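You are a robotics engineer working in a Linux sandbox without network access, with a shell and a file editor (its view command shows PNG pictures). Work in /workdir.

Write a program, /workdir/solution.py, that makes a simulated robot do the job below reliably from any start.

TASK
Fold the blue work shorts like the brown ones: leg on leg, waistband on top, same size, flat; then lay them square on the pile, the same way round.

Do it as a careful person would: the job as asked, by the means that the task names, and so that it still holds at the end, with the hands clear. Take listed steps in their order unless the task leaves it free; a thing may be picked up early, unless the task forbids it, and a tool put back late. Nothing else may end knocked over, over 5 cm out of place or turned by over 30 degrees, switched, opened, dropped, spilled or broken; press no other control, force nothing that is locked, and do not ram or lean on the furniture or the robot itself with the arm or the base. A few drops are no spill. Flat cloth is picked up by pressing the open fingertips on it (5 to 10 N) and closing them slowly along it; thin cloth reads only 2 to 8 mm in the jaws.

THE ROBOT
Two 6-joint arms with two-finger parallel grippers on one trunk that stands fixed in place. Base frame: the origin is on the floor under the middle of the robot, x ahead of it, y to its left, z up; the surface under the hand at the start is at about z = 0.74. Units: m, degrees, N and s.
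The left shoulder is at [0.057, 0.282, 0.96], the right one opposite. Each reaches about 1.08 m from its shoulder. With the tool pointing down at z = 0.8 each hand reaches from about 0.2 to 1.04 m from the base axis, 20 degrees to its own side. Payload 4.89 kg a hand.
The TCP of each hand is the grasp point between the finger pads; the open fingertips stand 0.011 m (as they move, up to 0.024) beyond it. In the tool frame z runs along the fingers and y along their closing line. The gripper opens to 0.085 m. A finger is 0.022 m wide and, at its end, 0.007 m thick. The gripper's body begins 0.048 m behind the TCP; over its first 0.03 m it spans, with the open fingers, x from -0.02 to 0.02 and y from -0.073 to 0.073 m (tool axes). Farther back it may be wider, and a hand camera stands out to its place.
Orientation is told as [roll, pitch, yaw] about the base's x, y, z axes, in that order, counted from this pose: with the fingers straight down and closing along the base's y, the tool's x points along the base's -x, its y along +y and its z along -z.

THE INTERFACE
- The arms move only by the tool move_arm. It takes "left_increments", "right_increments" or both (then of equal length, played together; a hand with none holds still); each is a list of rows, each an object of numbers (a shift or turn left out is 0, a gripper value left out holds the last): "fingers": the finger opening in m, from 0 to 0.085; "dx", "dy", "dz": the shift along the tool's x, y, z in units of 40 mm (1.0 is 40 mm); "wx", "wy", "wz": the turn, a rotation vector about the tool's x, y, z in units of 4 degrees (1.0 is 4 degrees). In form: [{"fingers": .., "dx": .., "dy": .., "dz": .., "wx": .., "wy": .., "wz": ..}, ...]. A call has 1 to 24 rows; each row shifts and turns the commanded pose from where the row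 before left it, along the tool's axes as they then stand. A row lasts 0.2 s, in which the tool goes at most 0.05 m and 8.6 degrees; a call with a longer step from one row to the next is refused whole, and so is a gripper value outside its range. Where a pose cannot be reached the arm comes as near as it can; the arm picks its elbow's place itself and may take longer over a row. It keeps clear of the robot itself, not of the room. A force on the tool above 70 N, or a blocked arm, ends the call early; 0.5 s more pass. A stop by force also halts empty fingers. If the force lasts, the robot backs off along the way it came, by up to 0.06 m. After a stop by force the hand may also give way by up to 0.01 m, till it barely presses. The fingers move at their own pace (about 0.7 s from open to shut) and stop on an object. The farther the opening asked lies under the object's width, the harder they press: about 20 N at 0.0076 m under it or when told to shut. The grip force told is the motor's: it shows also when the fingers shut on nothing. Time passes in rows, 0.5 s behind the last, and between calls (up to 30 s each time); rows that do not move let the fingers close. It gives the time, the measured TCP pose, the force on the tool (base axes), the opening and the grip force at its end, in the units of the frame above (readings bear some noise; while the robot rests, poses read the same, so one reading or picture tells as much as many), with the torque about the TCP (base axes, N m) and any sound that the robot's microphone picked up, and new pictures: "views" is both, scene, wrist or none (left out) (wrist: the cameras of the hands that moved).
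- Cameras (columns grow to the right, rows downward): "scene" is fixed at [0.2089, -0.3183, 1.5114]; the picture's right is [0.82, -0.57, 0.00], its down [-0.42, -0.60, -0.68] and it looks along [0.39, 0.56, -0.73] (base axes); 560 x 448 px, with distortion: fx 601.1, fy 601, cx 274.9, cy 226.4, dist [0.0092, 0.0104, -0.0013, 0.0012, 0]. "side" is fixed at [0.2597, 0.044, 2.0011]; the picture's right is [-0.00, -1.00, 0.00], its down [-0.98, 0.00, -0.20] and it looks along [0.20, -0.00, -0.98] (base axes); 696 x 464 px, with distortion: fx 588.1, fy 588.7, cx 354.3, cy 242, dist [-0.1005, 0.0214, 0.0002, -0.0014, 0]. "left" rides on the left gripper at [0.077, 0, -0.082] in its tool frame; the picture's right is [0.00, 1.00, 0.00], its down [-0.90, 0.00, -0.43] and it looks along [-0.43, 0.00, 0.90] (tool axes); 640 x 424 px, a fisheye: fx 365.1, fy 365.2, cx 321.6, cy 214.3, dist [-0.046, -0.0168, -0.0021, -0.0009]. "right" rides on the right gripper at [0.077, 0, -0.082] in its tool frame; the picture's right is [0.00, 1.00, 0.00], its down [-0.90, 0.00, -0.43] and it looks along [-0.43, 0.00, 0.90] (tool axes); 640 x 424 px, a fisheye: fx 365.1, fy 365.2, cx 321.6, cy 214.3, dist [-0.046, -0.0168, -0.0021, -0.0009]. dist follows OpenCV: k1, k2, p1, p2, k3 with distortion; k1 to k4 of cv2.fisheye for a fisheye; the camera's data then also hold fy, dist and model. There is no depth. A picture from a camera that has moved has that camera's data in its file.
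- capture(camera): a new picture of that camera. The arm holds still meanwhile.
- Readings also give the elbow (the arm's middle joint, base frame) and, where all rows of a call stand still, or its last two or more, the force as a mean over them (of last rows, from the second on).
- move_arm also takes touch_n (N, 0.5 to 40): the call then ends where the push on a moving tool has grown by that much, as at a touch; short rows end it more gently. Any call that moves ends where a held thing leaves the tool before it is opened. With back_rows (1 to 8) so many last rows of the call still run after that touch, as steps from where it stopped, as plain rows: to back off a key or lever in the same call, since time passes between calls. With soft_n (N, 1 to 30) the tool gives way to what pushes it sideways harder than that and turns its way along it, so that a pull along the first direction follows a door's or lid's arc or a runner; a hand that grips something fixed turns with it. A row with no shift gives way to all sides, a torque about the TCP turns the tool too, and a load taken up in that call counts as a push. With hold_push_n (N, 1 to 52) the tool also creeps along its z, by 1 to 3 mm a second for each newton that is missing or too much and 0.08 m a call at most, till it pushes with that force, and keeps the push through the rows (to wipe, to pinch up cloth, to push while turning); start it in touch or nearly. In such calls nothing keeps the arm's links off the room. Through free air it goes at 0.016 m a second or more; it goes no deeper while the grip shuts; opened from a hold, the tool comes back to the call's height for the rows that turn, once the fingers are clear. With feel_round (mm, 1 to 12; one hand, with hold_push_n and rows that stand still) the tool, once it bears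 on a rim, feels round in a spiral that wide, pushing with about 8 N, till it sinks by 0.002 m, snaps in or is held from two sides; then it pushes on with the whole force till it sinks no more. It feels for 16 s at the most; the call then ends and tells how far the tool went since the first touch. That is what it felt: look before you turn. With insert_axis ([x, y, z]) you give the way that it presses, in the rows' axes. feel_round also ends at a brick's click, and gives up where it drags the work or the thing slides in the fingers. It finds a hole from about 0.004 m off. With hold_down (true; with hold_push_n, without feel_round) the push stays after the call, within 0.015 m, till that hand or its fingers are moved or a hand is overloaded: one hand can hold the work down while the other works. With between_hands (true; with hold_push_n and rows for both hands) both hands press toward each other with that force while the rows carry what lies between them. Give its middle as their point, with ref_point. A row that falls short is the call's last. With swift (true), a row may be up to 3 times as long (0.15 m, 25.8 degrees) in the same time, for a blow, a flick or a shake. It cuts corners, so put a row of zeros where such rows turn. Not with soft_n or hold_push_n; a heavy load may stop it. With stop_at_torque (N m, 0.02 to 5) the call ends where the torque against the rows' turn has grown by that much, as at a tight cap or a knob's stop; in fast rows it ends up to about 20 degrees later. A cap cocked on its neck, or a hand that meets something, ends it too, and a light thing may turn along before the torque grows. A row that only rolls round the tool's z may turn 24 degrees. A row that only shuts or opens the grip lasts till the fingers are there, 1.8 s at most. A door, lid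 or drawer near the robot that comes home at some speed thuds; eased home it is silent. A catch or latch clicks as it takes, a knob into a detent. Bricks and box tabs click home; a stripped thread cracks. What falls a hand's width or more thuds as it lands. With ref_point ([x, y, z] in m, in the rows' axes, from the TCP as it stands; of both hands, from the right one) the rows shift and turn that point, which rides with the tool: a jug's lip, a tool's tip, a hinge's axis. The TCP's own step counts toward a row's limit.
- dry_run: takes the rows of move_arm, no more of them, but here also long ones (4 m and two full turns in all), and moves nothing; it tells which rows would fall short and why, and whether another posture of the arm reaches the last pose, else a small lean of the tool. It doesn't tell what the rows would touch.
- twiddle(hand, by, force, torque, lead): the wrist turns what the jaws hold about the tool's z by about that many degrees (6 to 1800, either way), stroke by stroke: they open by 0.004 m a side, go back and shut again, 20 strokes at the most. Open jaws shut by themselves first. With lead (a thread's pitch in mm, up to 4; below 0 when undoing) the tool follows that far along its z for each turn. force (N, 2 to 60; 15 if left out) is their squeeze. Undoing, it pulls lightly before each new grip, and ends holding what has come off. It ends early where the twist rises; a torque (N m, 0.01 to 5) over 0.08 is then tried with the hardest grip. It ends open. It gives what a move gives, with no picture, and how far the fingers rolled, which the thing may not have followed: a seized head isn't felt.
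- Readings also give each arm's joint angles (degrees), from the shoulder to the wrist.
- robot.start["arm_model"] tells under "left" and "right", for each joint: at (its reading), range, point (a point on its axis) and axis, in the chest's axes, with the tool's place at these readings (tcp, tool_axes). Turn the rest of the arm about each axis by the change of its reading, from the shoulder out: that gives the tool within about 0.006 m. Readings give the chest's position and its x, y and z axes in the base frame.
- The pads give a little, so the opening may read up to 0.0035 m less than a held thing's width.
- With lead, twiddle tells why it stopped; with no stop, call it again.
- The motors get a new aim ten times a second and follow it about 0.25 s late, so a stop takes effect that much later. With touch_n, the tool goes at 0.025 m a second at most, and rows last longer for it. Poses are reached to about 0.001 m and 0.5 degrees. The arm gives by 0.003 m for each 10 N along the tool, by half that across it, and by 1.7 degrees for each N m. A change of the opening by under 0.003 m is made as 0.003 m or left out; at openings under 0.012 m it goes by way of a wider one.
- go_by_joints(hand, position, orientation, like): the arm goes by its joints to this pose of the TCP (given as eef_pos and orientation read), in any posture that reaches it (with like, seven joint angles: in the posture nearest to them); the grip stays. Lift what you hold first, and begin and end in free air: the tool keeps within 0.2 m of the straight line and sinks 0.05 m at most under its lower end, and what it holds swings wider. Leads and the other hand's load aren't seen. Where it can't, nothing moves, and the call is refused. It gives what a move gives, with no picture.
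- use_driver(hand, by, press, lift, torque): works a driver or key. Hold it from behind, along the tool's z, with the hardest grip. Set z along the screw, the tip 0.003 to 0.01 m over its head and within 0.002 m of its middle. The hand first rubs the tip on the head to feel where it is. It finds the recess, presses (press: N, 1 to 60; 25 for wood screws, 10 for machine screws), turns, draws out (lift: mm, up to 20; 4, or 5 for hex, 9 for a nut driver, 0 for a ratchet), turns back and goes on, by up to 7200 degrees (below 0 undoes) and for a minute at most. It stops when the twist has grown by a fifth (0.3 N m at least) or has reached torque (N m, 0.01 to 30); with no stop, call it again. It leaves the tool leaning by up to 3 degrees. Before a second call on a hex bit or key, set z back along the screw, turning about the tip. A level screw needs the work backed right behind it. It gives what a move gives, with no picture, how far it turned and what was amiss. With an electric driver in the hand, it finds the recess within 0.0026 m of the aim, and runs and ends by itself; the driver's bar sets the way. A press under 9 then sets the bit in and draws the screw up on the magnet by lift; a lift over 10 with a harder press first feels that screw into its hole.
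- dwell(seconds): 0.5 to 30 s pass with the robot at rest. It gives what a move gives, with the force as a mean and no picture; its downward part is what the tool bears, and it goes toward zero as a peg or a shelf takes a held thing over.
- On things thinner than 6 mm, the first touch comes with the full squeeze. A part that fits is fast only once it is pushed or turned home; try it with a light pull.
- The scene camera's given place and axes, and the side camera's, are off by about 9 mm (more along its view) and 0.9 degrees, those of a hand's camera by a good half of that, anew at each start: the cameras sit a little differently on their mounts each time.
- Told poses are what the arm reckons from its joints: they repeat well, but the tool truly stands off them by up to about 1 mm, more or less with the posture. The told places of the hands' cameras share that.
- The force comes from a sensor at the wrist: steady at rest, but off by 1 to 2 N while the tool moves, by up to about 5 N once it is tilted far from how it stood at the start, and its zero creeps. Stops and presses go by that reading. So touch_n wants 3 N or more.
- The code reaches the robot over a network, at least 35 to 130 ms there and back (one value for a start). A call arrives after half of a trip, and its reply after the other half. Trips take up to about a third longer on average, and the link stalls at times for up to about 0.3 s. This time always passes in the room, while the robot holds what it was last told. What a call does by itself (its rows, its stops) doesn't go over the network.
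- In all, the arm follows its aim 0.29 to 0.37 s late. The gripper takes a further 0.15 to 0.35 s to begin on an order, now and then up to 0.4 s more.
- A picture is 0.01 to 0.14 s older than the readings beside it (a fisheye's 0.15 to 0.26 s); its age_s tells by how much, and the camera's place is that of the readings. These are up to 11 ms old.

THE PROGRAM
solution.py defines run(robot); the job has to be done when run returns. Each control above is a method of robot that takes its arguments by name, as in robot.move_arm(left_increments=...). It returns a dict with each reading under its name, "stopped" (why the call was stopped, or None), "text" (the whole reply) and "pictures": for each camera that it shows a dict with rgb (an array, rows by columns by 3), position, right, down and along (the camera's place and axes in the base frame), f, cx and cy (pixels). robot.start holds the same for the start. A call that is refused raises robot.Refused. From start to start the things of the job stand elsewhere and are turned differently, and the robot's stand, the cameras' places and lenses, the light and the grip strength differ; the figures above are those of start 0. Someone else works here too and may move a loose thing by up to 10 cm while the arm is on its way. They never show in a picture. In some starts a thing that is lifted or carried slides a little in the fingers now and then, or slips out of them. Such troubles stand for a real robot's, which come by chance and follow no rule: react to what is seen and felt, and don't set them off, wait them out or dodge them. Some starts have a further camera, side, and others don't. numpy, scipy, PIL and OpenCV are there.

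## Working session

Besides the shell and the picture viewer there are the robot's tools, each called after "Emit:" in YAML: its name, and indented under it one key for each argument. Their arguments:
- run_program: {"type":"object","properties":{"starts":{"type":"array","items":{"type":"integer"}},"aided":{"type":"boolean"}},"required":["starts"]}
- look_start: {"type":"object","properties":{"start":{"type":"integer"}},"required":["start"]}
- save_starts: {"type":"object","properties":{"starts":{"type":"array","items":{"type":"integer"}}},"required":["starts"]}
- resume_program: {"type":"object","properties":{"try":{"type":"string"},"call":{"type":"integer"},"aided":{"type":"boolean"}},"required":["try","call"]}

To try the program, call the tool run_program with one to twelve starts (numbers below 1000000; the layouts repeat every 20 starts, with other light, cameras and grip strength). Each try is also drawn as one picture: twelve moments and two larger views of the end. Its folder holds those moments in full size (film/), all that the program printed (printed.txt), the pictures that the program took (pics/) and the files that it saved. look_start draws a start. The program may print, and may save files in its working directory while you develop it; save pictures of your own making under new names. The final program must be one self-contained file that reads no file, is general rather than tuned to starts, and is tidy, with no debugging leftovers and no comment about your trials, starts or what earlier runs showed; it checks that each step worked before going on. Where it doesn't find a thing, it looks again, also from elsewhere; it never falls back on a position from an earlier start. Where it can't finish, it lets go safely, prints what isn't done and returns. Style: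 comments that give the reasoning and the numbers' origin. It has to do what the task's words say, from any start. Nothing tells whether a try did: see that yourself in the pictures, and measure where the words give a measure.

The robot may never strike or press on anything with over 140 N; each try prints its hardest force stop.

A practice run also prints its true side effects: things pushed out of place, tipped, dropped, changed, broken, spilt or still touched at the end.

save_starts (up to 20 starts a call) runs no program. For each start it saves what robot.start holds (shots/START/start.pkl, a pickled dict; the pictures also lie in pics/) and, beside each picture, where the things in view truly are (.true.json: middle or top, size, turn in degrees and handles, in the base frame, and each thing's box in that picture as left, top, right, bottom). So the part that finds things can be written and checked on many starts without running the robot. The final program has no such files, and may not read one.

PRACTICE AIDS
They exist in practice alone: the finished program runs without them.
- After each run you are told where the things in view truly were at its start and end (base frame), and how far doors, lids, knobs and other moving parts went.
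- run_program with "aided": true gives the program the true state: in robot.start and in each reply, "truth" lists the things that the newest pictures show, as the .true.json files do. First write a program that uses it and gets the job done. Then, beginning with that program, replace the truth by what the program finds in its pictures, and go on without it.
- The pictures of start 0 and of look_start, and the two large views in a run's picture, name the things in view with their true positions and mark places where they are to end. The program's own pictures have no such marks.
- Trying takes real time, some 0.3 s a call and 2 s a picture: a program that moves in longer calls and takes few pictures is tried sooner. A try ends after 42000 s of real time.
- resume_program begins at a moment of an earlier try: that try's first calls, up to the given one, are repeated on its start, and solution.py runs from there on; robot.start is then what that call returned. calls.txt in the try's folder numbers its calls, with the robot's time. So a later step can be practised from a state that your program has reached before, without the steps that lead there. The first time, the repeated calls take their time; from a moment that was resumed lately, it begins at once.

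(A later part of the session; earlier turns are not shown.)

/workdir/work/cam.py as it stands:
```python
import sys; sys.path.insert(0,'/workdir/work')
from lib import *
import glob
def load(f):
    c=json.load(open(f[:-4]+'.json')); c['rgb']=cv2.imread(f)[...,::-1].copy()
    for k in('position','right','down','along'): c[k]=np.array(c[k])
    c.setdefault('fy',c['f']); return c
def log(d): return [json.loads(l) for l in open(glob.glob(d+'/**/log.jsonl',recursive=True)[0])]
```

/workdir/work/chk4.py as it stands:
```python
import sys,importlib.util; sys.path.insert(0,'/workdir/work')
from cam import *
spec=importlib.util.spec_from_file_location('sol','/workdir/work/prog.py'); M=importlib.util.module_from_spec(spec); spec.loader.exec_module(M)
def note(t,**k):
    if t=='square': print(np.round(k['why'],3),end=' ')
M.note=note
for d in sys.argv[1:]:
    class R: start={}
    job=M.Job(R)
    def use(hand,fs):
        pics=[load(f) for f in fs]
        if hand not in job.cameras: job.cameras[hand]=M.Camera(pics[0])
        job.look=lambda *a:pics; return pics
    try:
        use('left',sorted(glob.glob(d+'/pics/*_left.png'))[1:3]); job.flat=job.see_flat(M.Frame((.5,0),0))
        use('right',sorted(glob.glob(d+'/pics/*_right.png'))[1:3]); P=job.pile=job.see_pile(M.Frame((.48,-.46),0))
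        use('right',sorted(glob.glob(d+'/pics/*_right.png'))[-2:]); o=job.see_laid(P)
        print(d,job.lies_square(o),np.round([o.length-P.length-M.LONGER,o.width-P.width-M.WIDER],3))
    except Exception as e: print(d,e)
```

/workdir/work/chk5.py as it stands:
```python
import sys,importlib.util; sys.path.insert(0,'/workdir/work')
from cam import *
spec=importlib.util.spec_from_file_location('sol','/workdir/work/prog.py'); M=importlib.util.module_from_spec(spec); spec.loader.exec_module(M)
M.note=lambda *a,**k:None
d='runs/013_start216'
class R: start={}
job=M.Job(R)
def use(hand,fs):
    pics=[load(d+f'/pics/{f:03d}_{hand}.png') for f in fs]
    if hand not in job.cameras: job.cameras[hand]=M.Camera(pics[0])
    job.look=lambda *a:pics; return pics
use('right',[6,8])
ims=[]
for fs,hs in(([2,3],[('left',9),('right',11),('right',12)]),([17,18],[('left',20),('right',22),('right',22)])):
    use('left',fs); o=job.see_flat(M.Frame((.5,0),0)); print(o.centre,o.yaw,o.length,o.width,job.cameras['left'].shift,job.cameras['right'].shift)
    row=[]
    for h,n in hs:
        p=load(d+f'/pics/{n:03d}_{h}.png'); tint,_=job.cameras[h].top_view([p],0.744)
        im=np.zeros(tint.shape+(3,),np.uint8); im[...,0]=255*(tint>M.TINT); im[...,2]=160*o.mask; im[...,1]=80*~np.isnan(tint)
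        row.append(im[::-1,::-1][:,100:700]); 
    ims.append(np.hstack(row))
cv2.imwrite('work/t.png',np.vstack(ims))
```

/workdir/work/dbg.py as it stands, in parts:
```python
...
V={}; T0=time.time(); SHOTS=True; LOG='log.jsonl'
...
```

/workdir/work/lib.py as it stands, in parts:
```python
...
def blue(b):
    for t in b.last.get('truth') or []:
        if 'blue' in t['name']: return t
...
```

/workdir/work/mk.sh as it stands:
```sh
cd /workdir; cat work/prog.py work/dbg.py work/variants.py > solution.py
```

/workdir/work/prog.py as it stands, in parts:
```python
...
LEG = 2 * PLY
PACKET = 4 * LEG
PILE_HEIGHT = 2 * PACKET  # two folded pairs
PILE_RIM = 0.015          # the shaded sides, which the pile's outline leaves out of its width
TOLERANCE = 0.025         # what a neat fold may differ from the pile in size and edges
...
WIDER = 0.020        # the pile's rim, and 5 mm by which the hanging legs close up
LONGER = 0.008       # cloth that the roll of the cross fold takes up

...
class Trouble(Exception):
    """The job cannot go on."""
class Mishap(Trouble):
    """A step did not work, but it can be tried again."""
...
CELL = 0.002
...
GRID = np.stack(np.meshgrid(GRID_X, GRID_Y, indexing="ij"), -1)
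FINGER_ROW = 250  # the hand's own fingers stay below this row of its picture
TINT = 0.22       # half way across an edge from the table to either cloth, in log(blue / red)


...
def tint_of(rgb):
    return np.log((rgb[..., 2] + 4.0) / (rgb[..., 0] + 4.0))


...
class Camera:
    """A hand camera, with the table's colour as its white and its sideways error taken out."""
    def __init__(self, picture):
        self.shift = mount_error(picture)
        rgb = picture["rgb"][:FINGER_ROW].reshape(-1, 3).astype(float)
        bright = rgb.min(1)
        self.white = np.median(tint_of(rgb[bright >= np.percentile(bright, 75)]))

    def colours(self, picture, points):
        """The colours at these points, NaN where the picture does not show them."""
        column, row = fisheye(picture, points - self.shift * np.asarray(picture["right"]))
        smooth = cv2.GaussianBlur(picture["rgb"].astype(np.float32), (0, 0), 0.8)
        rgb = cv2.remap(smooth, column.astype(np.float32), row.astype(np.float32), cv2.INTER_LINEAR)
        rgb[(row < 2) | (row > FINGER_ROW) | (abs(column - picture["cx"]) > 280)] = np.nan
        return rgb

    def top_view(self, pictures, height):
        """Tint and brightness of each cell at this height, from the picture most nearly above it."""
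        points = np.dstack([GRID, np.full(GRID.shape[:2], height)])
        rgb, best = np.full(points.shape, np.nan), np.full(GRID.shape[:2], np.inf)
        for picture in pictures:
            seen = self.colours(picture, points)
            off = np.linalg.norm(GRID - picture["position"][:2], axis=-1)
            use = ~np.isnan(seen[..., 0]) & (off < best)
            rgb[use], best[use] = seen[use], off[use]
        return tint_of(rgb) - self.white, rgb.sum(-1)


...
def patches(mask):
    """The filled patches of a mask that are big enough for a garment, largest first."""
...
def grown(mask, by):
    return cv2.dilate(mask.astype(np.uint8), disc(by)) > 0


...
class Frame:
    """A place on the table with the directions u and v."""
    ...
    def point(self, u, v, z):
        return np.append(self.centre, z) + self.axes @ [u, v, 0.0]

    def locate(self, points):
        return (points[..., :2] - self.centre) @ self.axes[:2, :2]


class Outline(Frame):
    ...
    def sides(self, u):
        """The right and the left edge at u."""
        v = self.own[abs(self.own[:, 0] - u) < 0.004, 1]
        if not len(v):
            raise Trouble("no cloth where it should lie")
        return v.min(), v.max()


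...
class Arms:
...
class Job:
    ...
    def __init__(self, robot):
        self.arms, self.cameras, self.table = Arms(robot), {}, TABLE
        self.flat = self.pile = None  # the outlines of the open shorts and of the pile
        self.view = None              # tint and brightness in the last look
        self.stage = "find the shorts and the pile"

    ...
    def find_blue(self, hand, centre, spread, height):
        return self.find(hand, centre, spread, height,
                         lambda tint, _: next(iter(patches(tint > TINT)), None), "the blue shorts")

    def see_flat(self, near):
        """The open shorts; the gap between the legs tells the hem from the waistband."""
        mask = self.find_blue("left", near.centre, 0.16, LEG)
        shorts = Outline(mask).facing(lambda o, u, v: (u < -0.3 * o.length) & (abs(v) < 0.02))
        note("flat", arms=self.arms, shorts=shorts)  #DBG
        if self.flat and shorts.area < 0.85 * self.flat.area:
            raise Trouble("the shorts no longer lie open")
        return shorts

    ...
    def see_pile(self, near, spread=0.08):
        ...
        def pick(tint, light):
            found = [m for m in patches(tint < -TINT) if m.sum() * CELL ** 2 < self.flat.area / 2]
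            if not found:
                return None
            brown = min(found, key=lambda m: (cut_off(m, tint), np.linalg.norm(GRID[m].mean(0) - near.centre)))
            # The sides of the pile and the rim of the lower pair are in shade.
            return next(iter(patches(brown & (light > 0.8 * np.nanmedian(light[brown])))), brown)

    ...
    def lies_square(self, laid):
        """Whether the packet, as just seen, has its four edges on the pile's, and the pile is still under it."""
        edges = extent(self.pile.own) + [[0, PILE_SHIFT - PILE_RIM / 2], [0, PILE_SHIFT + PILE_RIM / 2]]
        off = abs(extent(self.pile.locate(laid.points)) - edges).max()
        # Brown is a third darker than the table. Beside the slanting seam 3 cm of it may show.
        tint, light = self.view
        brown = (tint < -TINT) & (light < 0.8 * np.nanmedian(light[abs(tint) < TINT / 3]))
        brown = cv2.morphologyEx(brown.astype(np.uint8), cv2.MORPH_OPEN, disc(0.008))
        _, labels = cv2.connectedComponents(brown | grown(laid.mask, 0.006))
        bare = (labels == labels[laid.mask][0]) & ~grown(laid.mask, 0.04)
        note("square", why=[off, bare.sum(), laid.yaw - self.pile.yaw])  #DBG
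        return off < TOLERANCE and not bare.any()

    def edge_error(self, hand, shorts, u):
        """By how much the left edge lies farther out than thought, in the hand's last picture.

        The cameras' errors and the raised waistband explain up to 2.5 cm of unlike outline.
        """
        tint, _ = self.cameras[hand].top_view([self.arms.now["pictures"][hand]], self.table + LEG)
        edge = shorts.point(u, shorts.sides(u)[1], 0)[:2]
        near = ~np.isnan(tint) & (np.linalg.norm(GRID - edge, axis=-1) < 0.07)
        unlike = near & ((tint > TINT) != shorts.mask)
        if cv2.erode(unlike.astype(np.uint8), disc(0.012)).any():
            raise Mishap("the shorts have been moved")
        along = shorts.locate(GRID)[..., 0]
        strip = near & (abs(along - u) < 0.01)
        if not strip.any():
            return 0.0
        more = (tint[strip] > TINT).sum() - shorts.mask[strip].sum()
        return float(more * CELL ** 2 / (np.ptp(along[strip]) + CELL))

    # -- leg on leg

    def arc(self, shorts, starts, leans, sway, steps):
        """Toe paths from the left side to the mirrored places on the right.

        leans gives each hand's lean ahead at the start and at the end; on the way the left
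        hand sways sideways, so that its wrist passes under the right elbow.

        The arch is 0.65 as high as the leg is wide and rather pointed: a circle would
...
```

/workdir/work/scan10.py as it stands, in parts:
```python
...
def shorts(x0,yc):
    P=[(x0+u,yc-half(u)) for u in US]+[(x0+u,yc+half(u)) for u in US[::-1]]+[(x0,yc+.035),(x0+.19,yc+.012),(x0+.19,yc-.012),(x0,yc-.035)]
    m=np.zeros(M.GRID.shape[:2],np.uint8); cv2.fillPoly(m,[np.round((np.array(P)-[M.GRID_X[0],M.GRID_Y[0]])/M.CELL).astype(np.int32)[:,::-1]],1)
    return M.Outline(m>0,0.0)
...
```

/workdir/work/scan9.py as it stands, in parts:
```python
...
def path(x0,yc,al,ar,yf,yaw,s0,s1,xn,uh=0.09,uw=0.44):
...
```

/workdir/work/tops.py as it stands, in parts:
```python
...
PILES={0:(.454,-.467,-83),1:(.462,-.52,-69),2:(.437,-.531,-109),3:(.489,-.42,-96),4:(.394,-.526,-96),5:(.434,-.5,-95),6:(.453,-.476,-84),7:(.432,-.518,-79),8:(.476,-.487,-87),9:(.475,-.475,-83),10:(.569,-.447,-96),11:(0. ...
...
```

```bash
cd /workdir; cat > work/chk7.py <<'EOF'
"""brightness and tint margins in the looks at the pile"""
import sys,importlib.util; sys.path.insert(0,'/workdir/work')
from cam import *
from tops import PILES
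spec=importlib.util.spec_from_file_location('sol','/workdir/work/prog.py'); M=importlib.util.module_from_spec(spec); spec.loader.exec_module(M)
M.note=lambda *a,**k:None
np.set_printoptions(precision=2,suppress=True,linewidth=200)
ims=[]
for d in sys.argv[1:]:
    k=int(d.split('start')[-1])%20; T=M.Frame(PILES[k][:2],PILES[k][2]+90); q=T.locate(M.GRID); u,v=q[...,0],q[...,1]
    inner=(abs(u)<.115)&(v<.135)&((v>0.0)|((u<0.04)&(v>-.11)))
    ring=(np.maximum(abs(u)-.139,abs(v)-.1585)>.02)&(np.maximum(abs(u)-.139,abs(v)-.1585)<.04)&(u>-.1)
    Rr=sorted(glob.glob(d+'/pics/*_right.png')); cam=M.Camera(load(Rr[1])); s=d[5:]+f' white {cam.white:.2f} '
    for fs in (Rr[1:3],Rr[-6:-4] if '013' in d or '014' in d else Rr[-4:-2]):
        pics=[load(f) for f in fs]; tint,light=cam.top_view(pics,0.772)
        a,b=(cam.top_view([p],0.772)[1] for p in pics); r=np.nanmedian((a/b)[~np.isnan(a/b)])
        l=cv2.medianBlur(np.nan_to_num(light).astype(np.float32),5); t=cv2.medianBlur(np.nan_to_num(tint).astype(np.float32),5)
        s+=f" | ratio {r:.2f} light {np.percentile(l[inner],[1,10,99])/np.median(l[inner])} tint {np.percentile(t[inner],[50,99])} table {np.percentile(t[ring],[1,50,99])}"
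    print(s)
EOF
python3 work/chk7.py runs/013_* runs/010_*
```

```text
013_start200 white -0.08  | ratio 0.99 light [0.81 0.89 1.11] tint [-0.31 -0.3 ] table [-0.01  0.    0.49] | ratio 1.06 light [0.81 0.88 1.11] tint [-0.31 -0.3 ] table [-0.02  0.    0.02]
013_start201 white -0.15  | ratio 0.97 light [0.89 0.94 1.06] tint [-0.32 -0.32] table [-0.01 -0.    0.02] | ratio 0.91 light [0.91 0.95 1.11] tint [-0.32 -0.31] table [-0.01 -0.    0.01]
013_start202 white -0.08  | ratio 0.98 light [0.93 0.96 1.07] tint [-0.31 -0.3 ] table [-0.01 -0.    0.06] | ratio 1.01 light [0.92 0.95 1.05] tint [-0.31 -0.3 ] table [-0.01 -0.    0.02]
013_start204 white -0.06  | ratio 1.11 light [0.86 0.92 1.2 ] tint [-0.32 -0.3 ] table [-0.01 -0.    0.01] | ratio 0.99 light [0.9  0.94 1.07] tint [-0.31 -0.3 ] table [-0.01 -0.    0.01]
013_start205 white -0.17  | ratio 0.96 light [0.92 0.96 1.06] tint [-0.32 -0.31] table [-0.01  0.    0.06] | ratio 1.04 light [0.9  0.93 1.06] tint [-0.32 -0.31] table [-0.01  0.    0.02]
013_start206 white -0.03  | ratio 0.93 light [0.83 0.9  1.09] tint [-0.31 -0.3 ] table [-0.02 -0.    0.01] | ratio 0.93 light [0.87 0.92 1.08] tint [-0.31 -0.3 ] table [-0.02 -0.    0.01]
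013_start207 white -0.15  | ratio 0.99 light [0.92 0.95 1.07] tint [-0.33 -0.32] table [-0.01  0.    0.02] | ratio 1.06 light [0.91 0.95 1.08] tint [-0.33 -0.32] table [-0.01 -0.    0.01]
013_start208 white 0.02  | ratio 1.09 light [0.84 0.89 1.13] tint [-0.3  -0.29] table [-0.01  0.    0.01] | ratio 1.03 light [0.89 0.93 1.08] tint [-0.3  -0.29] table [-0.01  0.    0.01]
013_start209 white -0.14  | ratio 1.16 light [0.81 0.85 1.08] tint [-0.32 -0.31] table [-0.02 -0.    0.52] | ratio 1.06 light [0.89 0.92 1.05] tint [-0.33 -0.31] table [-0.02 -0.    0.02]
013_start215 white -0.07  | ratio 1.01 light [0.89 0.93 1.06] tint [-0.32 -0.3 ] table [-0.01 -0.    0.01] | ratio 0.98 light [0.91 0.95 1.05] tint [-0.32 -0.31] table [-0.01 -0.    0.01]
013_start216 white -0.08  | ratio 1.02 light [0.89 0.95 1.04] tint [-0.32 -0.31] table [-0.01 -0.    0.01] | ratio 0.81 light [0.89 0.95 1.27] tint [-0.32 -0.31] table [-0.01 -0.    0.01]
013_start219 white 0.08  | ratio 1.02 light [0.9  0.94 1.04] tint [-0.27 -0.26] table [-0.06  0.    0.02] | ratio 1.05 light [0.9  0.94 1.07] tint [-0.27 -0.26] table [-0.04 -0.01  0.02]
010_start100 white -0.01  | ratio 1.03 light [0.88 0.92 1.07] tint [-0.31 -0.3 ] table [-0.01  0.    0.01] | ratio 0.93 light [0.91 0.95 1.08] tint [-0.31 -0.3 ] table [-0.01  0.    0.01]
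010_start101 white -0.13  | ratio 1.08 light [0.92 0.95 1.11] tint [-0.32 -0.31] table [-0.01  0.    0.04] | ratio 0.94 light [0.89 0.94 1.08] tint [-0.32 -0.31] table [-0.02  0.    0.11]
010_start102 white -0.07  | ratio 0.95 light [0.88 0.92 1.11] tint [-0.32 -0.31] table [-0.01 -0.    0.01] | ratio 0.95 light [0.86 0.9  1.05] tint [-0.32 -0.3 ] table [-0.01 -0.    0.01]
010_start103 white -0.05  | ratio 1.00 light [0.89 0.93 1.04] tint [-0.31 -0.3 ] table [-0.01  0.    0.01] | ratio 0.97 light [0.9  0.94 1.05] tint [-0.31 -0.3 ] table [-0.01  0.    0.01]
010_start109 white -0.09  | ratio 1.08 light [0.91 0.95 1.11] tint [-0.31 -0.3 ] table [-0.01 -0.    0.51] | ratio 1.02 light [0.9  0.94 1.06] tint [-0.32 -0.3 ] table [-0.01 -0.    0.02]
010_start110 white 0.01  | ratio 0.98 light [0.81 0.88 1.07] tint [-0.3  -0.29] table [-0.01 -0.    0.01] | ratio 1.01 light [0.91 0.95 1.04] tint [-0.3  -0.29] table [-0.01  0.    0.01]
010_start111 white -0.06  | ratio 0.96 light [0.92 0.96 1.07] tint [-0.31 -0.3 ] table [-0.01  0.    0.58] | ratio 1.00 light [0.89 0.95 1.06] tint [-0.31 -0.3 ] table [-0.01  0.    0.03]
010_start112 white -0.01  | ratio 1.07 light [0.88 0.93 1.05] tint [-0.31 -0.3 ] table [-0.01 -0.    0.01] | ratio 1.12 light [0.91 0.95 1.09] tint [-0.31 -0.3 ] table [-0.01 -0.    0.01]
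010_start113 white -0.08  | ratio 1.00 light [0.89 0.94 1.04] tint [-0.32 -0.3 ] table [-0.01 -0.    0.01] | ratio 0.92 light [0.92 0.97 1.09] tint [-0.32 -0.31] table [-0.01  0.    0.01]
010_start114 white -0.17  | ratio 1.07 light [0.92 0.96 1.16] tint [-0.33 -0.31] table [-0.02 -0.    0.03] | ratio 0.96 light [0.9  0.95 1.04] tint [-0.32 -0.32] table [-0.02 -0.    0.08]
010_start117 white -0.07  | ratio 0.93 light [0.84 0.92 1.09] tint [-0.32 -0.31] table [-0.03 -0.01  0.  ] | ratio 1.10 light [0.86 0.89 1.05] tint [-0.32 -0.31] table [-0.02 -0.    0.01]
010_start118 white -0.09  | ratio 1.03 light [0.91 0.95 1.09] tint [-0.31 -0.3 ] table [-0.    0.02  0.56] | ratio 1.00 light [0.93 0.95 1.08] tint [-0.31 -0.3 ] table [-0.02 -0.    0.05]
```

Emit:
save_starts:
  starts: [5000,5001,5002,5003,5004,5005,5006,5007,5008,5009,5010,5011,5012,5013,5014,5015,5016,5017,5018,5019]

```text
shots/5000: start.pkl, pics/000_scene.true.json, pics/000_right.true.json, pics/000_left.true.json, pics/000_side.true.json
shots/5001: start.pkl, pics/000_scene.true.json, pics/000_right.true.json, pics/000_left.true.json, pics/000_side.true.json
shots/5002: start.pkl, pics/000_scene.true.json, pics/000_right.true.json, pics/000_left.true.json, pics/000_side.true.json
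shots/5003: start.pkl, pics/000_scene.true.json, pics/000_right.true.json, pics/000_left.true.json, pics/000_side.true.json
shots/5004: start.pkl, pics/000_scene.true.json, pics/000_right.true.json, pics/000_left.true.json, pics/000_side.true.json
shots/5005: start.pkl, pics/000_scene.true.json, pics/000_right.true.json, pics/000_left.true.json, pics/000_side.true.json
shots/5006: start.pkl, pics/000_scene.true.json, pics/000_right.true.json, pics/000_left.true.json, pics/000_side.true.json
shots/5007: start.pkl, pics/000_scene.true.json, pics/000_right.true.json, pics/000_left.true.json, pics/000_side.true.json
shots/5008: start.pkl, pics/000_scene.true.json, pics/000_right.true.json, pics/000_left.true.json, pics/000_side.true.json
shots/5009: start.pkl, pics/000_scene.true.json, pics/000_right.true.json, pics/000_left.true.json, pics/000_side.true.json
shots/5010: start.pkl, pics/000_scene.true.json, pics/000_right.true.json, pics/000_left.true.json, pics/000_side.true.json
shots/5011: start.pkl, pics/000_scene.true.json, pics/000_right.true.json, pics/000_left.true.json, pics/000_side.true.json
shots/5012: start.pkl, pics/000_scene.true.json, pics/000_right.true.json, pics/000_left.true.json, pics/000_side.true.json
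shots/5013: start.pkl, pics/000_scene.true.json, pics/000_right.true.json, pics/000_left.true.json, pics/000_side.true.json
shots/5014: start.pkl, pics/000_scene.true.json, pics/000_right.true.json, pics/000_left.true.json, pics/000_side.true.json
shots/5015: start.pkl, pics/000_scene.true.json, pics/000_right.true.json, pics/000_left.true.json, pics/000_side.true.json
shots/5016: start.pkl, pics/000_scene.true.json, pics/000_right.true.json, pics/000_left.true.json, pics/000_side.true.json
shots/5017: start.pkl, pics/000_scene.true.json, pics/000_right.true.json, pics/000_left.true.json, pics/000_side.true.json
shots/5018: start.pkl, pics/000_scene.true.json, pics/000_right.true.json, pics/000_left.true.json, pics/000_side.true.json
shots/5019: start.pkl, pics/000_scene.true.json, pics/000_right.true.json, pics/000_left.true.json, pics/000_side.true.json
```

Emit:
save_starts:
  starts: [5020,5021,5022,5023,5024,5025,5026,5027,5028,5029,5030,5031,5032,5033,5034,5035,5036,5037,5038,5039]

```text
shots/5020: start.pkl, pics/000_scene.true.json, pics/000_right.true.json, pics/000_left.true.json, pics/000_side.true.json
shots/5021: start.pkl, pics/000_scene.true.json, pics/000_right.true.json, pics/000_left.true.json, pics/000_side.true.json
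shots/5022: start.pkl, pics/000_scene.true.json, pics/000_right.true.json, pics/000_left.true.json, pics/000_side.true.json
shots/5023: start.pkl, pics/000_scene.true.json, pics/000_right.true.json, pics/000_left.true.json, pics/000_side.true.json
shots/5024: start.pkl, pics/000_scene.true.json, pics/000_right.true.json, pics/000_left.true.json, pics/000_side.true.json
shots/5025: start.pkl, pics/000_scene.true.json, pics/000_right.true.json, pics/000_left.true.json, pics/000_side.true.json
shots/5026: start.pkl, pics/000_scene.true.json, pics/000_right.true.json, pics/000_left.true.json, pics/000_side.true.json
shots/5027: start.pkl, pics/000_scene.true.json, pics/000_right.true.json, pics/000_left.true.json, pics/000_side.true.json
shots/5028: start.pkl, pics/000_scene.true.json, pics/000_right.true.json, pics/000_left.true.json, pics/000_side.true.json
shots/5029: start.pkl, pics/000_scene.true.json, pics/000_right.true.json, pics/000_left.true.json, pics/000_side.true.json
shots/5030: start.pkl, pics/000_scene.true.json, pics/000_right.true.json, pics/000_left.true.json, pics/000_side.true.json
shots/5031: start.pkl, pics/000_scene.true.json, pics/000_right.true.json, pics/000_left.true.json, pics/000_side.true.json
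shots/5032: start.pkl, pics/000_scene.true.json, pics/000_right.true.json, pics/000_left.true.json, pics/000_side.true.json
shots/5033: start.pkl, pics/000_scene.true.json, pics/000_right.true.json, pics/000_left.true.json, pics/000_side.true.json
shots/5034: start.pkl, pics/000_scene.true.json, pics/000_right.true.json, pics/000_left.true.json, pics/000_side.true.json
shots/5035: start.pkl, pics/000_scene.true.json, pics/000_right.true.json, pics/000_left.true.json, pics/000_side.true.json
shots/5036: start.pkl, pics/000_scene.true.json, pics/000_right.true.json, pics/000_left.true.json, pics/000_side.true.json
shots/5037: start.pkl, pics/000_scene.true.json, pics/000_right.true.json, pics/000_left.true.json, pics/000_side.true.json
shots/5038: start.pkl, pics/000_scene.true.json, pics/000_right.true.json, pics/000_left.true.json, pics/000_side.true.json
shots/5039: start.pkl, pics/000_scene.true.json, pics/000_right.true.json, pics/000_left.true.json, pics/000_side.true.json
```

Emit:
save_starts:
  starts: [5040,5041,5042,5043,5044,5045,5046,5047,5048,5049,5050,5051,5052,5053,5054,5055,5056,5057,5058,5059]

```text
shots/5040: start.pkl, pics/000_scene.true.json, pics/000_right.true.json, pics/000_left.true.json, pics/000_side.true.json
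shots/5041: start.pkl, pics/000_scene.true.json, pics/000_right.true.json, pics/000_left.true.json, pics/000_side.true.json
shots/5042: start.pkl, pics/000_scene.true.json, pics/000_right.true.json, pics/000_left.true.json, pics/000_side.true.json
shots/5043: start.pkl, pics/000_scene.true.json, pics/000_right.true.json, pics/000_left.true.json, pics/000_side.true.json
shots/5044: start.pkl, pics/000_scene.true.json, pics/000_right.true.json, pics/000_left.true.json, pics/000_side.true.json
shots/5045: start.pkl, pics/000_scene.true.json, pics/000_right.true.json, pics/000_left.true.json, pics/000_side.true.json
shots/5046: start.pkl, pics/000_scene.true.json, pics/000_right.true.json, pics/000_left.true.json, pics/000_side.true.json
shots/5047: start.pkl, pics/000_scene.true.json, pics/000_right.true.json, pics/000_left.true.json, pics/000_side.true.json
shots/5048: start.pkl, pics/000_scene.true.json, pics/000_right.true.json, pics/000_left.true.json, pics/000_side.true.json
shots/5049: start.pkl, pics/000_scene.true.json, pics/000_right.true.json, pics/000_left.true.json, pics/000_side.true.json
shots/5050: start.pkl, pics/000_scene.true.json, pics/000_right.true.json, pics/000_left.true.json, pics/000_side.true.json
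shots/5051: start.pkl, pics/000_scene.true.json, pics/000_right.true.json, pics/000_left.true.json, pics/000_side.true.json
shots/5052: start.pkl, pics/000_scene.true.json, pics/000_right.true.json, pics/000_left.true.json, pics/000_side.true.json
shots/5053: start.pkl, pics/000_scene.true.json, pics/000_right.true.json, pics/000_left.true.json, pics/000_side.true.json
shots/5054: start.pkl, pics/000_scene.true.json, pics/000_right.true.json, pics/000_left.true.json, pics/000_side.true.json
shots/5055: start.pkl, pics/000_scene.true.json, pics/000_right.true.json, pics/000_left.true.json, pics/000_side.true.json
shots/5056: start.pkl, pics/000_scene.true.json, pics/000_right.true.json, pics/000_left.true.json, pics/000_side.true.json
shots/5057: start.pkl, pics/000_scene.true.json, pics/000_right.true.json, pics/000_left.true.json, pics/000_side.true.json
shots/5058: start.pkl, pics/000_scene.true.json, pics/000_right.true.json, pics/000_left.true.json, pics/000_side.true.json
shots/5059: start.pkl, pics/000_scene.true.json, pics/000_right.true.json, pics/000_left.true.json, pics/000_side.true.json
```

```bash
cd /workdir; cat > work/cast.py <<'EOF'
import sys,glob,numpy as np,cv2
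from PIL import Image
tint=lambda rgb:np.log((rgb[...,2]+4.)/(rgb[...,0]+4.))
rows=[]
fs=glob.glob('shots/*/pics/000_left.png')+glob.glob('shots/*/pics/000_right.png')+[f for f in glob.glob('runs/01[03]*/pics/*_right.png')+glob.glob('runs/013*/pics/*_left.png')]
for f in fs:
    rgb=cv2.GaussianBlur(np.asarray(Image.open(f).convert('RGB'))[:250].astype(np.float32),(0,0),1.5).reshape(-1,3)
    b=rgb.min(1); top=b>=np.percentile(b,75); w=np.median(tint(rgb[top])); clip=(rgb[top].max(1)>250).mean()
    t=tint(rgb); blue=t>w+0.3
    ok=rgb.max(1)<248; w2=np.median(t[ok&(b>=np.percentile(b[ok],90))])
    rows.append((clip,w,w2,np.median(t[blue]) if blue.mean()>.03 else np.nan,np.median(b[top]),np.median(rgb[blue].sum(1))/3 if blue.mean()>.03 else np.nan,blue.mean(),f))
rows.sort(reverse=True)
for r in rows[:28]: print(' '.join(f'{x:.2f}' for x in r[:-1]),r[-1])
a=np.array([r[:-1] for r in rows if 'shots' in r[-1]]); print(len(a)); print(np.nanpercentile(a,[0,1,5,50,95,99,100],axis=0).round(2))
rows.sort(key=lambda r:r[4])
for r in rows[:6]: print(' '.join(f'{x:.2f}' for x in r[:-1]),r[-1])
rows=[r for r in rows if 'shots' in r[-1] and r[6]<0.7]; rows.sort(key=lambda r:-r[1])
for r in rows[:8]: print(' '.join(f'{x:.2f}' for x in r[:-1]),r[-1])
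EOF
python3 work/cast.py
```

```text
1.00 -0.07 -0.14 nan 236.05 nan 0.00 runs/010_start101/pics/062_right.png
1.00 -0.03 -0.11 0.45 248.08 115.67 0.53 runs/010_start118/pics/000_right.png
1.00 -0.04 -0.18 0.37 243.97 112.71 0.23 runs/010_start114/pics/082_right.png
1.00 -0.08 -0.18 nan 235.56 nan 0.00 runs/010_start114/pics/063_right.png
1.00 -0.09 -0.19 0.36 231.10 108.66 0.49 runs/010_start114/pics/000_right.png
1.00 -0.07 -0.14 0.40 236.06 117.68 0.22 runs/010_start101/pics/081_right.png
1.00 -0.04 -0.10 nan 243.84 nan 0.00 runs/010_start118/pics/008_right.png
1.00 -0.06 -0.10 0.46 238.97 116.61 0.23 runs/010_start118/pics/083_right.png
1.00 0.00 0.09 nan 246.73 nan 0.00 runs/013_start219/pics/053_right.png
1.00 -0.00 0.08 nan 250.20 nan 0.00 runs/013_start219/pics/008_right.png
1.00 0.00 0.08 0.68 250.76 116.57 0.23 runs/013_start219/pics/087_right.png
1.00 -0.07 -0.12 0.42 237.69 124.13 0.37 shots/5017/pics/000_right.png
0.99 0.04 0.08 0.68 243.59 126.70 0.24 runs/013_start219/pics/088_right.png
0.99 0.05 0.08 nan 240.08 nan 0.01 runs/013_start219/pics/052_right.png
0.91 -0.10 -0.17 nan 229.81 nan 0.00 runs/013_start205/pics/008_right.png
0.89 -0.10 -0.19 0.37 228.97 106.73 0.22 runs/010_start114/pics/058_right.png
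0.88 -0.16 -0.18 0.37 216.04 116.55 0.23 runs/010_start114/pics/083_right.png
0.80 0.03 0.08 0.67 242.79 118.77 0.32 runs/013_start219/pics/032_right.png
0.80 -0.14 -0.16 nan 219.48 nan 0.00 runs/010_start114/pics/008_right.png
0.71 -0.09 -0.11 nan 230.38 nan 0.03 runs/010_start118/pics/007_right.png
0.71 -0.13 -0.13 nan 217.89 nan 0.00 runs/010_start101/pics/008_right.png
0.70 -0.10 -0.10 nan 228.42 nan 0.00 runs/010_start118/pics/064_right.png
0.69 0.08 0.09 0.68 231.69 114.15 0.16 runs/013_start219/pics/006_right.png
0.67 -0.17 -0.18 0.37 213.78 110.07 0.13 runs/010_start114/pics/006_right.png
0.65 -0.13 -0.14 0.42 220.80 103.58 0.21 runs/010_start101/pics/057_right.png
0.63 -0.15 -0.16 nan 215.95 nan 0.00 runs/013_start205/pics/053_right.png
0.61 -0.13 -0.14 0.41 219.57 111.36 0.15 runs/010_start101/pics/006_right.png
0.59 -0.04 -0.06 0.50 242.22 106.08 0.20 runs/010_start111/pics/057_right.png
160
[[ 0.0000e+00 -2.5000e-01 -2.5000e-01  3.0000e-01  1.3875e+02  5.8250e+01
   2.1000e-01]
 [ 0.0000e+00 -2.2000e-01 -2.2000e-01  3.2000e-01  1.3917e+02  7.0720e+01
   2.2000e-01]
 [ 0.0000e+00 -1.7000e-01 -1.7000e-01  3.8000e-01  1.5006e+02  7.5450e+01
   2.5000e-01]
 [ 0.0000e+00 -7.0000e-02 -7.0000e-02  4.8000e-01  1.8270e+02  9.0050e+01
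   4.7000e-01]
 [ 2.0000e-01  2.0000e-02  2.0000e-02  5.8000e-01  2.1838e+02  1.0957e+02
   5.9000e-01]
 [ 3.8000e-01  4.0000e-02  4.0000e-02  6.1000e-01  2.2868e+02  1.1503e+02
   6.3000e-01]
 [ 1.0000e+00  6.0000e-02  7.0000e-02  6.4000e-01  2.3769e+02  1.2413e+02
   6.5000e-01]]
0.00 -0.17 -0.15 0.37 112.96 50.44 0.66 runs/013_start209/pics/012_right.png
0.00 -0.16 -0.16 0.41 118.19 66.56 0.65 runs/013_start207/pics/012_right.png
0.00 -0.17 -0.17 0.39 122.08 56.20 0.66 runs/013_start201/pics/012_right.png
0.00 -0.10 -0.09 0.48 127.68 64.14 0.64 runs/010_start117/pics/012_right.png
0.00 -0.08 -0.07 0.49 128.83 60.25 0.68 runs/010_start103/pics/012_right.png
0.00 -0.11 -0.10 0.43 131.08 60.13 0.69 runs/013_start216/pics/022_right.png
0.00 0.06 0.07 0.64 201.24 101.26 0.54 shots/5039/pics/000_left.png
0.00 0.04 0.04 0.62 212.16 95.55 0.52 shots/5022/pics/000_right.png
0.00 0.03 0.03 0.61 158.40 79.86 0.32 shots/18/pics/000_left.png
0.00 0.03 0.03 0.59 175.28 79.98 0.50 shots/5023/pics/000_right.png
0.00 0.03 0.03 0.59 163.43 77.25 0.37 shots/5023/pics/000_left.png
0.00 0.03 0.03 0.59 179.06 89.14 0.41 shots/5003/pics/000_right.png
0.00 0.02 0.02 0.58 218.38 101.15 0.48 shots/5032/pics/000_right.png
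0.00 0.02 0.01 0.59 199.00 93.03 0.46 shots/5054/pics/000_right.png
```

```bash
cd /workdir; python3 - <<'EOF'
s=open('work/prog.py').read()
def rep(a,b):
    global s
    assert s.count(a)==1,(s.count(a),a)
    s=s.replace(a,b)
rep('''TINT = 0.22       # half way across an edge from the table to either cloth, in log(blue / red)
''','''CLIPPED = 245     # a pixel this bright has lost its colour
# Tint is log(blue / red), counted from the table's: 0.55 on the shorts and -0.31 on the pile.
# The limits lie about half way across a blurred edge.
BLUE, BROWN = 0.22, -0.16
''')
rep('''        bright = rgb.min(1)
        self.white = np.median(tint_of(rgb[bright >= np.percentile(bright, 75)]))
''','''        rgb = rgb[rgb.max(1) < CLIPPED]
        bright = rgb.min(1)
        self.white = np.median(tint_of(rgb[bright >= np.percentile(bright, 85)]))
''')
rep('''            seen = self.colours(picture, points)
''','''            seen = self.colours(picture, points)
            both = np.maximum(rgb, seen).max(-1) < CLIPPED
            if both.any():  # each picture has its own exposure, so match them where they overlap
                seen *= np.median((rgb[both] + 1) / (seen[both] + 1))
''')
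rep("patches(tint > TINT)","patches(tint > BLUE)")
rep("patches(tint < -TINT)","patches(tint < BROWN)")
rep("(tint < -TINT) & (light < 0.8 * np.nanmedian(light[abs(tint) < TINT / 3]))","(tint < BROWN) & (light < 0.8 * np.nanmedian(light[abs(tint) < -BROWN / 2]))")
a=s.index('    def edge_error'); b=s.index('    # -- leg on leg')
s=s[:a]+'''    def edge_error(self, hand, shorts, u):
        """By how much the left edge lies farther out than thought, in the hand's last picture."""
        picture = self.arms.now["pictures"][hand]
        flat, raised = (self.cameras[hand].top_view([picture], self.table + z)[0] for z in (LEG, PACKET))
        edge = shorts.point(u, shorts.sides(u)[1], 0)[:2]
        near = ~np.isnan(flat + raised) & (np.linalg.norm(GRID - edge, axis=-1) < 0.07)
        # The waistband's ends stand up, so the outline may fit at either height. The cameras'
        # errors explain unlike patches up to 2.5 cm wide, and two looks that agree settle it.
        unlike = near & ((flat > BLUE) != shorts.mask) & ((raised > BLUE) != shorts.mask)
        if not grown(~unlike, 0.012).all() and not self.confirmed:
            raise Mishap("the shorts do not lie where they were seen")
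        along = shorts.locate(GRID)[..., 0]
        strip = near & (abs(along - u) < 0.01)
        if not strip.any():
            return 0.0
        more = (flat[strip] > BLUE).sum() - shorts.mask[strip].sum()
        return float(more * CELL ** 2 / (np.ptp(along[strip]) + CELL))

'''+s[b:]
rep('''        if self.flat and shorts.area < 0.85 * self.flat.area:
            raise Trouble("the shorts no longer lie open")
''','''        if self.flat:
            if shorts.area < 0.85 * self.flat.area:
                raise Trouble("the shorts no longer lie open")
            self.confirmed = (mask != near.mask).sum() < 0.02 * mask.sum()
''')
rep('''        self.view = None              # tint and brightness in the last look
''','''        self.confirmed = False        # whether the last two looks at the open shorts agree
        self.view = None              # tint and brightness in the last look
''')
assert 'TINT' not in s
open('work/prog.py','w').write(s)
EOF
python3 work/chk6.py runs/013_*; python3 work/chk4.py runs/013_* runs/010_*; sed -i 's/M.TINT/M.BLUE/' work/chk5.py; python3 work/chk7.py runs/013_start219 runs/013_start216 runs/013_start209 runs/010_start114 runs/010_start101 runs/010_start118
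```

```text
200 flat [482] pile [266 306 265 302] err [-2 4] 0.2 half [476 310] pkt [279 305] 2.2 laid [274 301] [-2 -2 6 -4] end [274 301] [-3 -2 6 -3] 0.5
201 flat [478] pile [267 307 266 303] err [-2 5] -1.0 half [477 310] pkt [275 318] 0.8 laid [272 318] [ 1 -13  6  3] end [272 319] [ 0 -13  6  4] 0.8
202 flat [482] pile [274 304 275 305] err [-5 10] -1.0 half [487 316] pkt [297 314] -1.2 laid [291 312] [-5 -9 11 -2] end [292 314] [ -7 -10 10 -2] -0.2
204 flat [478] pile [260 303 261 300] err [1 5] -0.5 half [468 305] pkt [266 310] 3.8 laid [263 311] [ 1 -7 -2 4] end [264 312] [ 0 -7 -2 4] 2.2
205 flat [484] pile [274 308 276 307] err [-1 9] -0.2 half [491 319] pkt [288 316] 2.2 laid [284 316] [-6 -4 2 5] end [285 316] [-7 -4 2 5] 0.2
206 flat [482] pile [262 305 262 301] err [-2 5] -0.5 half [475 310] pkt [267 313] 4.2 laid [264 317] [ 3 -10  2  4] end [265 317] [ 2 -10  3  5] 0.5
207 flat [478] pile [265 304 265 302] err [-2 8] -0.5 half [478 311] pkt [292 305] 1.5 laid [287 303] [-11 -5 11 -4] end [288 303] [-13 -4 11 -4] -0.5
208 flat [482] pile [262 305 262 301] err [-1 6] -1.0 half [474 316] pkt [265 305] 4.0 laid [267 308] [ 9 -2 4 2] end [268 307] [ 9 -2 4 3] 3.5
209 flat [480] pile [269 308 271 305] err [0 3] 0.0 half [484 312] pkt [291 305] 5.5 laid [292 304] [-14 -4  2 -3] end [291 304] [-15 -4  1 -3] 1.0
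215 flat [478] pile [264 305 263 301] err [-2 2] -0.8 half [474 305] pkt [280 301] 3.2 laid [276 297] [-6 -5 10 -6] end [276 299] [-6 -5 10 -4] -0.8
216 flat [484] pile [271 308 271 306] err [-2 2] -1.0 half [489 315] pkt [286 310] 1.8 laid [282 306] [-3 -4 6 -4] end [282 307] [-3 -4 6 -4] 0.8
219 flat [482] pile [266 303 266 302] err [-7 -2] -0.5 half [479 317] pkt [275 315] 2.2 laid [276 316] [ -4 -11  6  3] end [277 317] [ -5 -11  7  4] 0.0
[0.012 0.    0.75 ] runs/013_start200 True [ 0.001 -0.025]
[0.005 0.    0.25 ] runs/013_start201 True [-0.003 -0.007]
[ 0.011  0.    -0.25 ] runs/013_start202 True [ 0.01  -0.011]
[0.005 0.    2.25 ] runs/013_start204 True [-0.003 -0.01 ]
[0.009 0.    0.   ] runs/013_start205 True [ 0.002 -0.011]
[0.004 0.    0.25 ] runs/013_start206 True [-0.005 -0.008]
[0.014 0.    0.   ] runs/013_start207 True [ 0.016 -0.021]
[0.01 0.   3.5 ] runs/013_start208 True [-0.    -0.018]
[0.014 0.    1.25 ] runs/013_start209 True [ 0.012 -0.023]
[ 0.011  0.    -1.   ] runs/013_start215 True [ 0.005 -0.026]
[0.011 0.    0.75 ] runs/013_start216 True [ 0.004 -0.021]
[ 0.007  0.    -0.5  ] runs/013_start219 True [ 0.003 -0.005]
[0.017 0.    4.5  ] runs/010_start100 True [ 0.001 -0.019]
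[0.007 0.    4.   ] runs/010_start101 True [-0.001 -0.009]
[0.007 0.    2.   ] runs/010_start102 True [-0.    -0.016]
[0.01 0.   3.75] runs/010_start103 True [-0.001 -0.009]
[0.014 0.    2.5  ] runs/010_start109 True [-0.005 -0.023]
[0.017 0.    2.75 ] runs/010_start110 True [-0.008 -0.01 ]
[0.012 0.    3.   ] runs/010_start111 True [-0.004 -0.012]
[0.012 0.    1.25 ] runs/010_start112 True [ 0.002 -0.021]
[0.007 0.    2.5  ] runs/010_start113 True [ 0.005 -0.015]
[0.012 0.    1.75 ] runs/010_start114 True [ 0.002 -0.019]
[0.019 0.    1.5  ] runs/010_start117 True [ 0.005 -0.025]
[0.006 0.    1.5  ] runs/010_start118 True [ 0.002 -0.003]
013_start219 white 0.09  | ratio 1.02 light [0.89 0.95 1.04] tint [-0.28 -0.27] table [-0.07 -0.    0.02] | ratio 1.05 light [0.91 0.95 1.04] tint [-0.28 -0.27] table [-0.05 -0.02  0.01]
013_start216 white -0.08  | ratio 1.02 light [0.88 0.95 1.06] tint [-0.32 -0.31] table [-0.01 -0.    0.01] | ratio 0.81 light [0.9  0.96 1.04] tint [-0.32 -0.31] table [-0.02 -0.    0.01]
013_start209 white -0.14  | ratio 1.16 light [0.9  0.93 1.05] tint [-0.32 -0.31] table [-0.02 -0.    0.51] | ratio 1.06 light [0.91 0.95 1.04] tint [-0.33 -0.31] table [-0.02 -0.    0.01]
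010_start114 white -0.18  | ratio 1.07 light [0.92 0.96 1.09] tint [-0.31 -0.3 ] table [-0.    0.01  0.04] | ratio 0.96 light [0.92 0.96 1.08] tint [-0.31 -0.3 ] table [-0.    0.01  0.09]
010_start101 white -0.15  | ratio 1.08 light [0.91 0.95 1.05] tint [-0.31 -0.29] table [-0.    0.01  0.05] | ratio 0.94 light [0.91 0.96 1.05] tint [-0.3 -0.3] table [-0.01  0.02  0.12]
010_start118 white -0.11  | ratio 1.03 light [0.93 0.95 1.09] tint [-0.29 -0.28] table [0.01 0.04 0.57] | ratio 1.00 light [0.93 0.95 1.08] tint [-0.29 -0.29] table [0.   0.02 0.06]
```

```bash
cd /workdir; sed -i 's/^PILE_RIM = 0.015 /PILE_RIM = 0.012 /; s/^LONGER = 0.008 /LONGER = 0.007 /; s/^WIDER = 0.020        # the pile.s rim, and 5 mm/WIDER = 0.020        # the pile'"'"'s rim, and 8 mm/' work/prog.py; grep -n "^PILE_RIM\|^LONGER\|^WIDER" work/prog.py
cat >> work/dbg.py <<'EOF'

_send=Arms.send; _carry=Arms.carry; _pinch=Arms.pinch; C={'carry':0,'pinch':0,'armed':None}
def _c(self,*a,**k):
    C['carry']+=1; s=V.get('slip')
    if s and s[0]==C['carry']: C['armed']=s
    return _carry(self,*a,**k)
def _s(self,rows,**o):
    s=C['armed']
    if s:
        C['armed']=None; n=max(1,round(len(rows['left'])*s[2]))
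        _send(self,{h:r[:n] for h,r in rows.items()},**o)
        _send(self,{h:[{'fingers':0.03}]*4+[{'fingers':0.0}] for h in s[1]})
        self.now=dict(self.now,stopped='slipped'); return
    _send(self,rows,**o)
def _p(self,*a,**k):
    C['pinch']+=1; _pinch(self,*a,**k)
    if V.get('miss')==C['pinch']: raise Mishap('pretended miss')
Arms.send,Arms.carry,Arms.pinch=_s,_c,_p
EOF
cat > work/variants.py <<'EOF'
VARIANTS={0:dict(miss=1),1:dict(miss=2),2:dict(miss=3),3:dict(slip=(1,['right'],0.3)),5:dict(slip=(1,['left'],0.7)),6:dict(slip=(2,['left'],0.7)),
7:dict(slip=(6,['right'],0.5)),8:dict(spoil=(0,0.05,0)),10:dict(spoil=(0.045,0,6)),11:dict(slip=(4,['right'],0.6)),12:dict(slip=(5,['left'],0.5)),13:dict(slip=(1,['right'],0.75))}
EOF
sh work/mk.sh; python3 work/fake.py 0 2 8 10 14 | cut -c1-150
```

```text
36:PILE_RIM = 0.012          # the shaded sides, which the pile's outline leaves out of its width
52:WIDER = 0.020        # the pile's rim, and 8 mm by which the hanging legs close up
53:LONGER = 0.007       # cloth that the roll of the cross fold takes up
Trying again to lay leg on leg: pretended miss.
Not done: could not lay leg on leg (the shorts no longer lie open).
   z 24 1.104 1.183
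0 calls 24 sim 41 cpu 3 room [(0.102, 10), (0.102, 11), (0.108, 15), (0.108, 16)] pile [ 0.454 -0.467  7.   ] end None
Trying again to lay them on the pile: pretended miss.
Done: 0.283 x 0.318 m on a pile of 0.289 x 0.328 m.
2 calls 104 sim 177 cpu 6 room [(0.055, 18), (0.06, 15), (0.061, 20), (0.061, 82)] pile [  0.437  -0.531 -19.   ] end (array([ 0.447, -0.544]), -19.7)
The shorts lie off the pile's edges; laying them again.
Done: 0.283 x 0.318 m on a pile of 0.289 x 0.330 m.
8 calls 124 sim 216 cpu 7 room [(0.013, 70), (0.017, 71), (0.023, 72), (0.053, 74)] pile [ 0.476 -0.487  3.   ] end (array([ 0.481, -0.495]), 2.0)
The shorts lie off the pile's edges; laying them again.
Done: 0.286 x 0.319 m on a pile of 0.289 x 0.329 m.
10 calls 124 sim 217 cpu 8 room [(0.047, 17), (0.054, 18), (0.059, 15), (0.06, 20)] pile [ 0.569 -0.447 -6.   ] end (array([ 0.577, -0.455]), -6.7)
Done: 0.288 x 0.320 m on a pile of 0.289 x 0.329 m.
14 calls 85 sim 150 cpu 6 room [(0.055, 18), (0.06, 15), (0.061, 20), (0.066, 17)] pile [ 0.454 -0.526 21.   ] end (array([ 0.465, -0.531]), 19.8)
```

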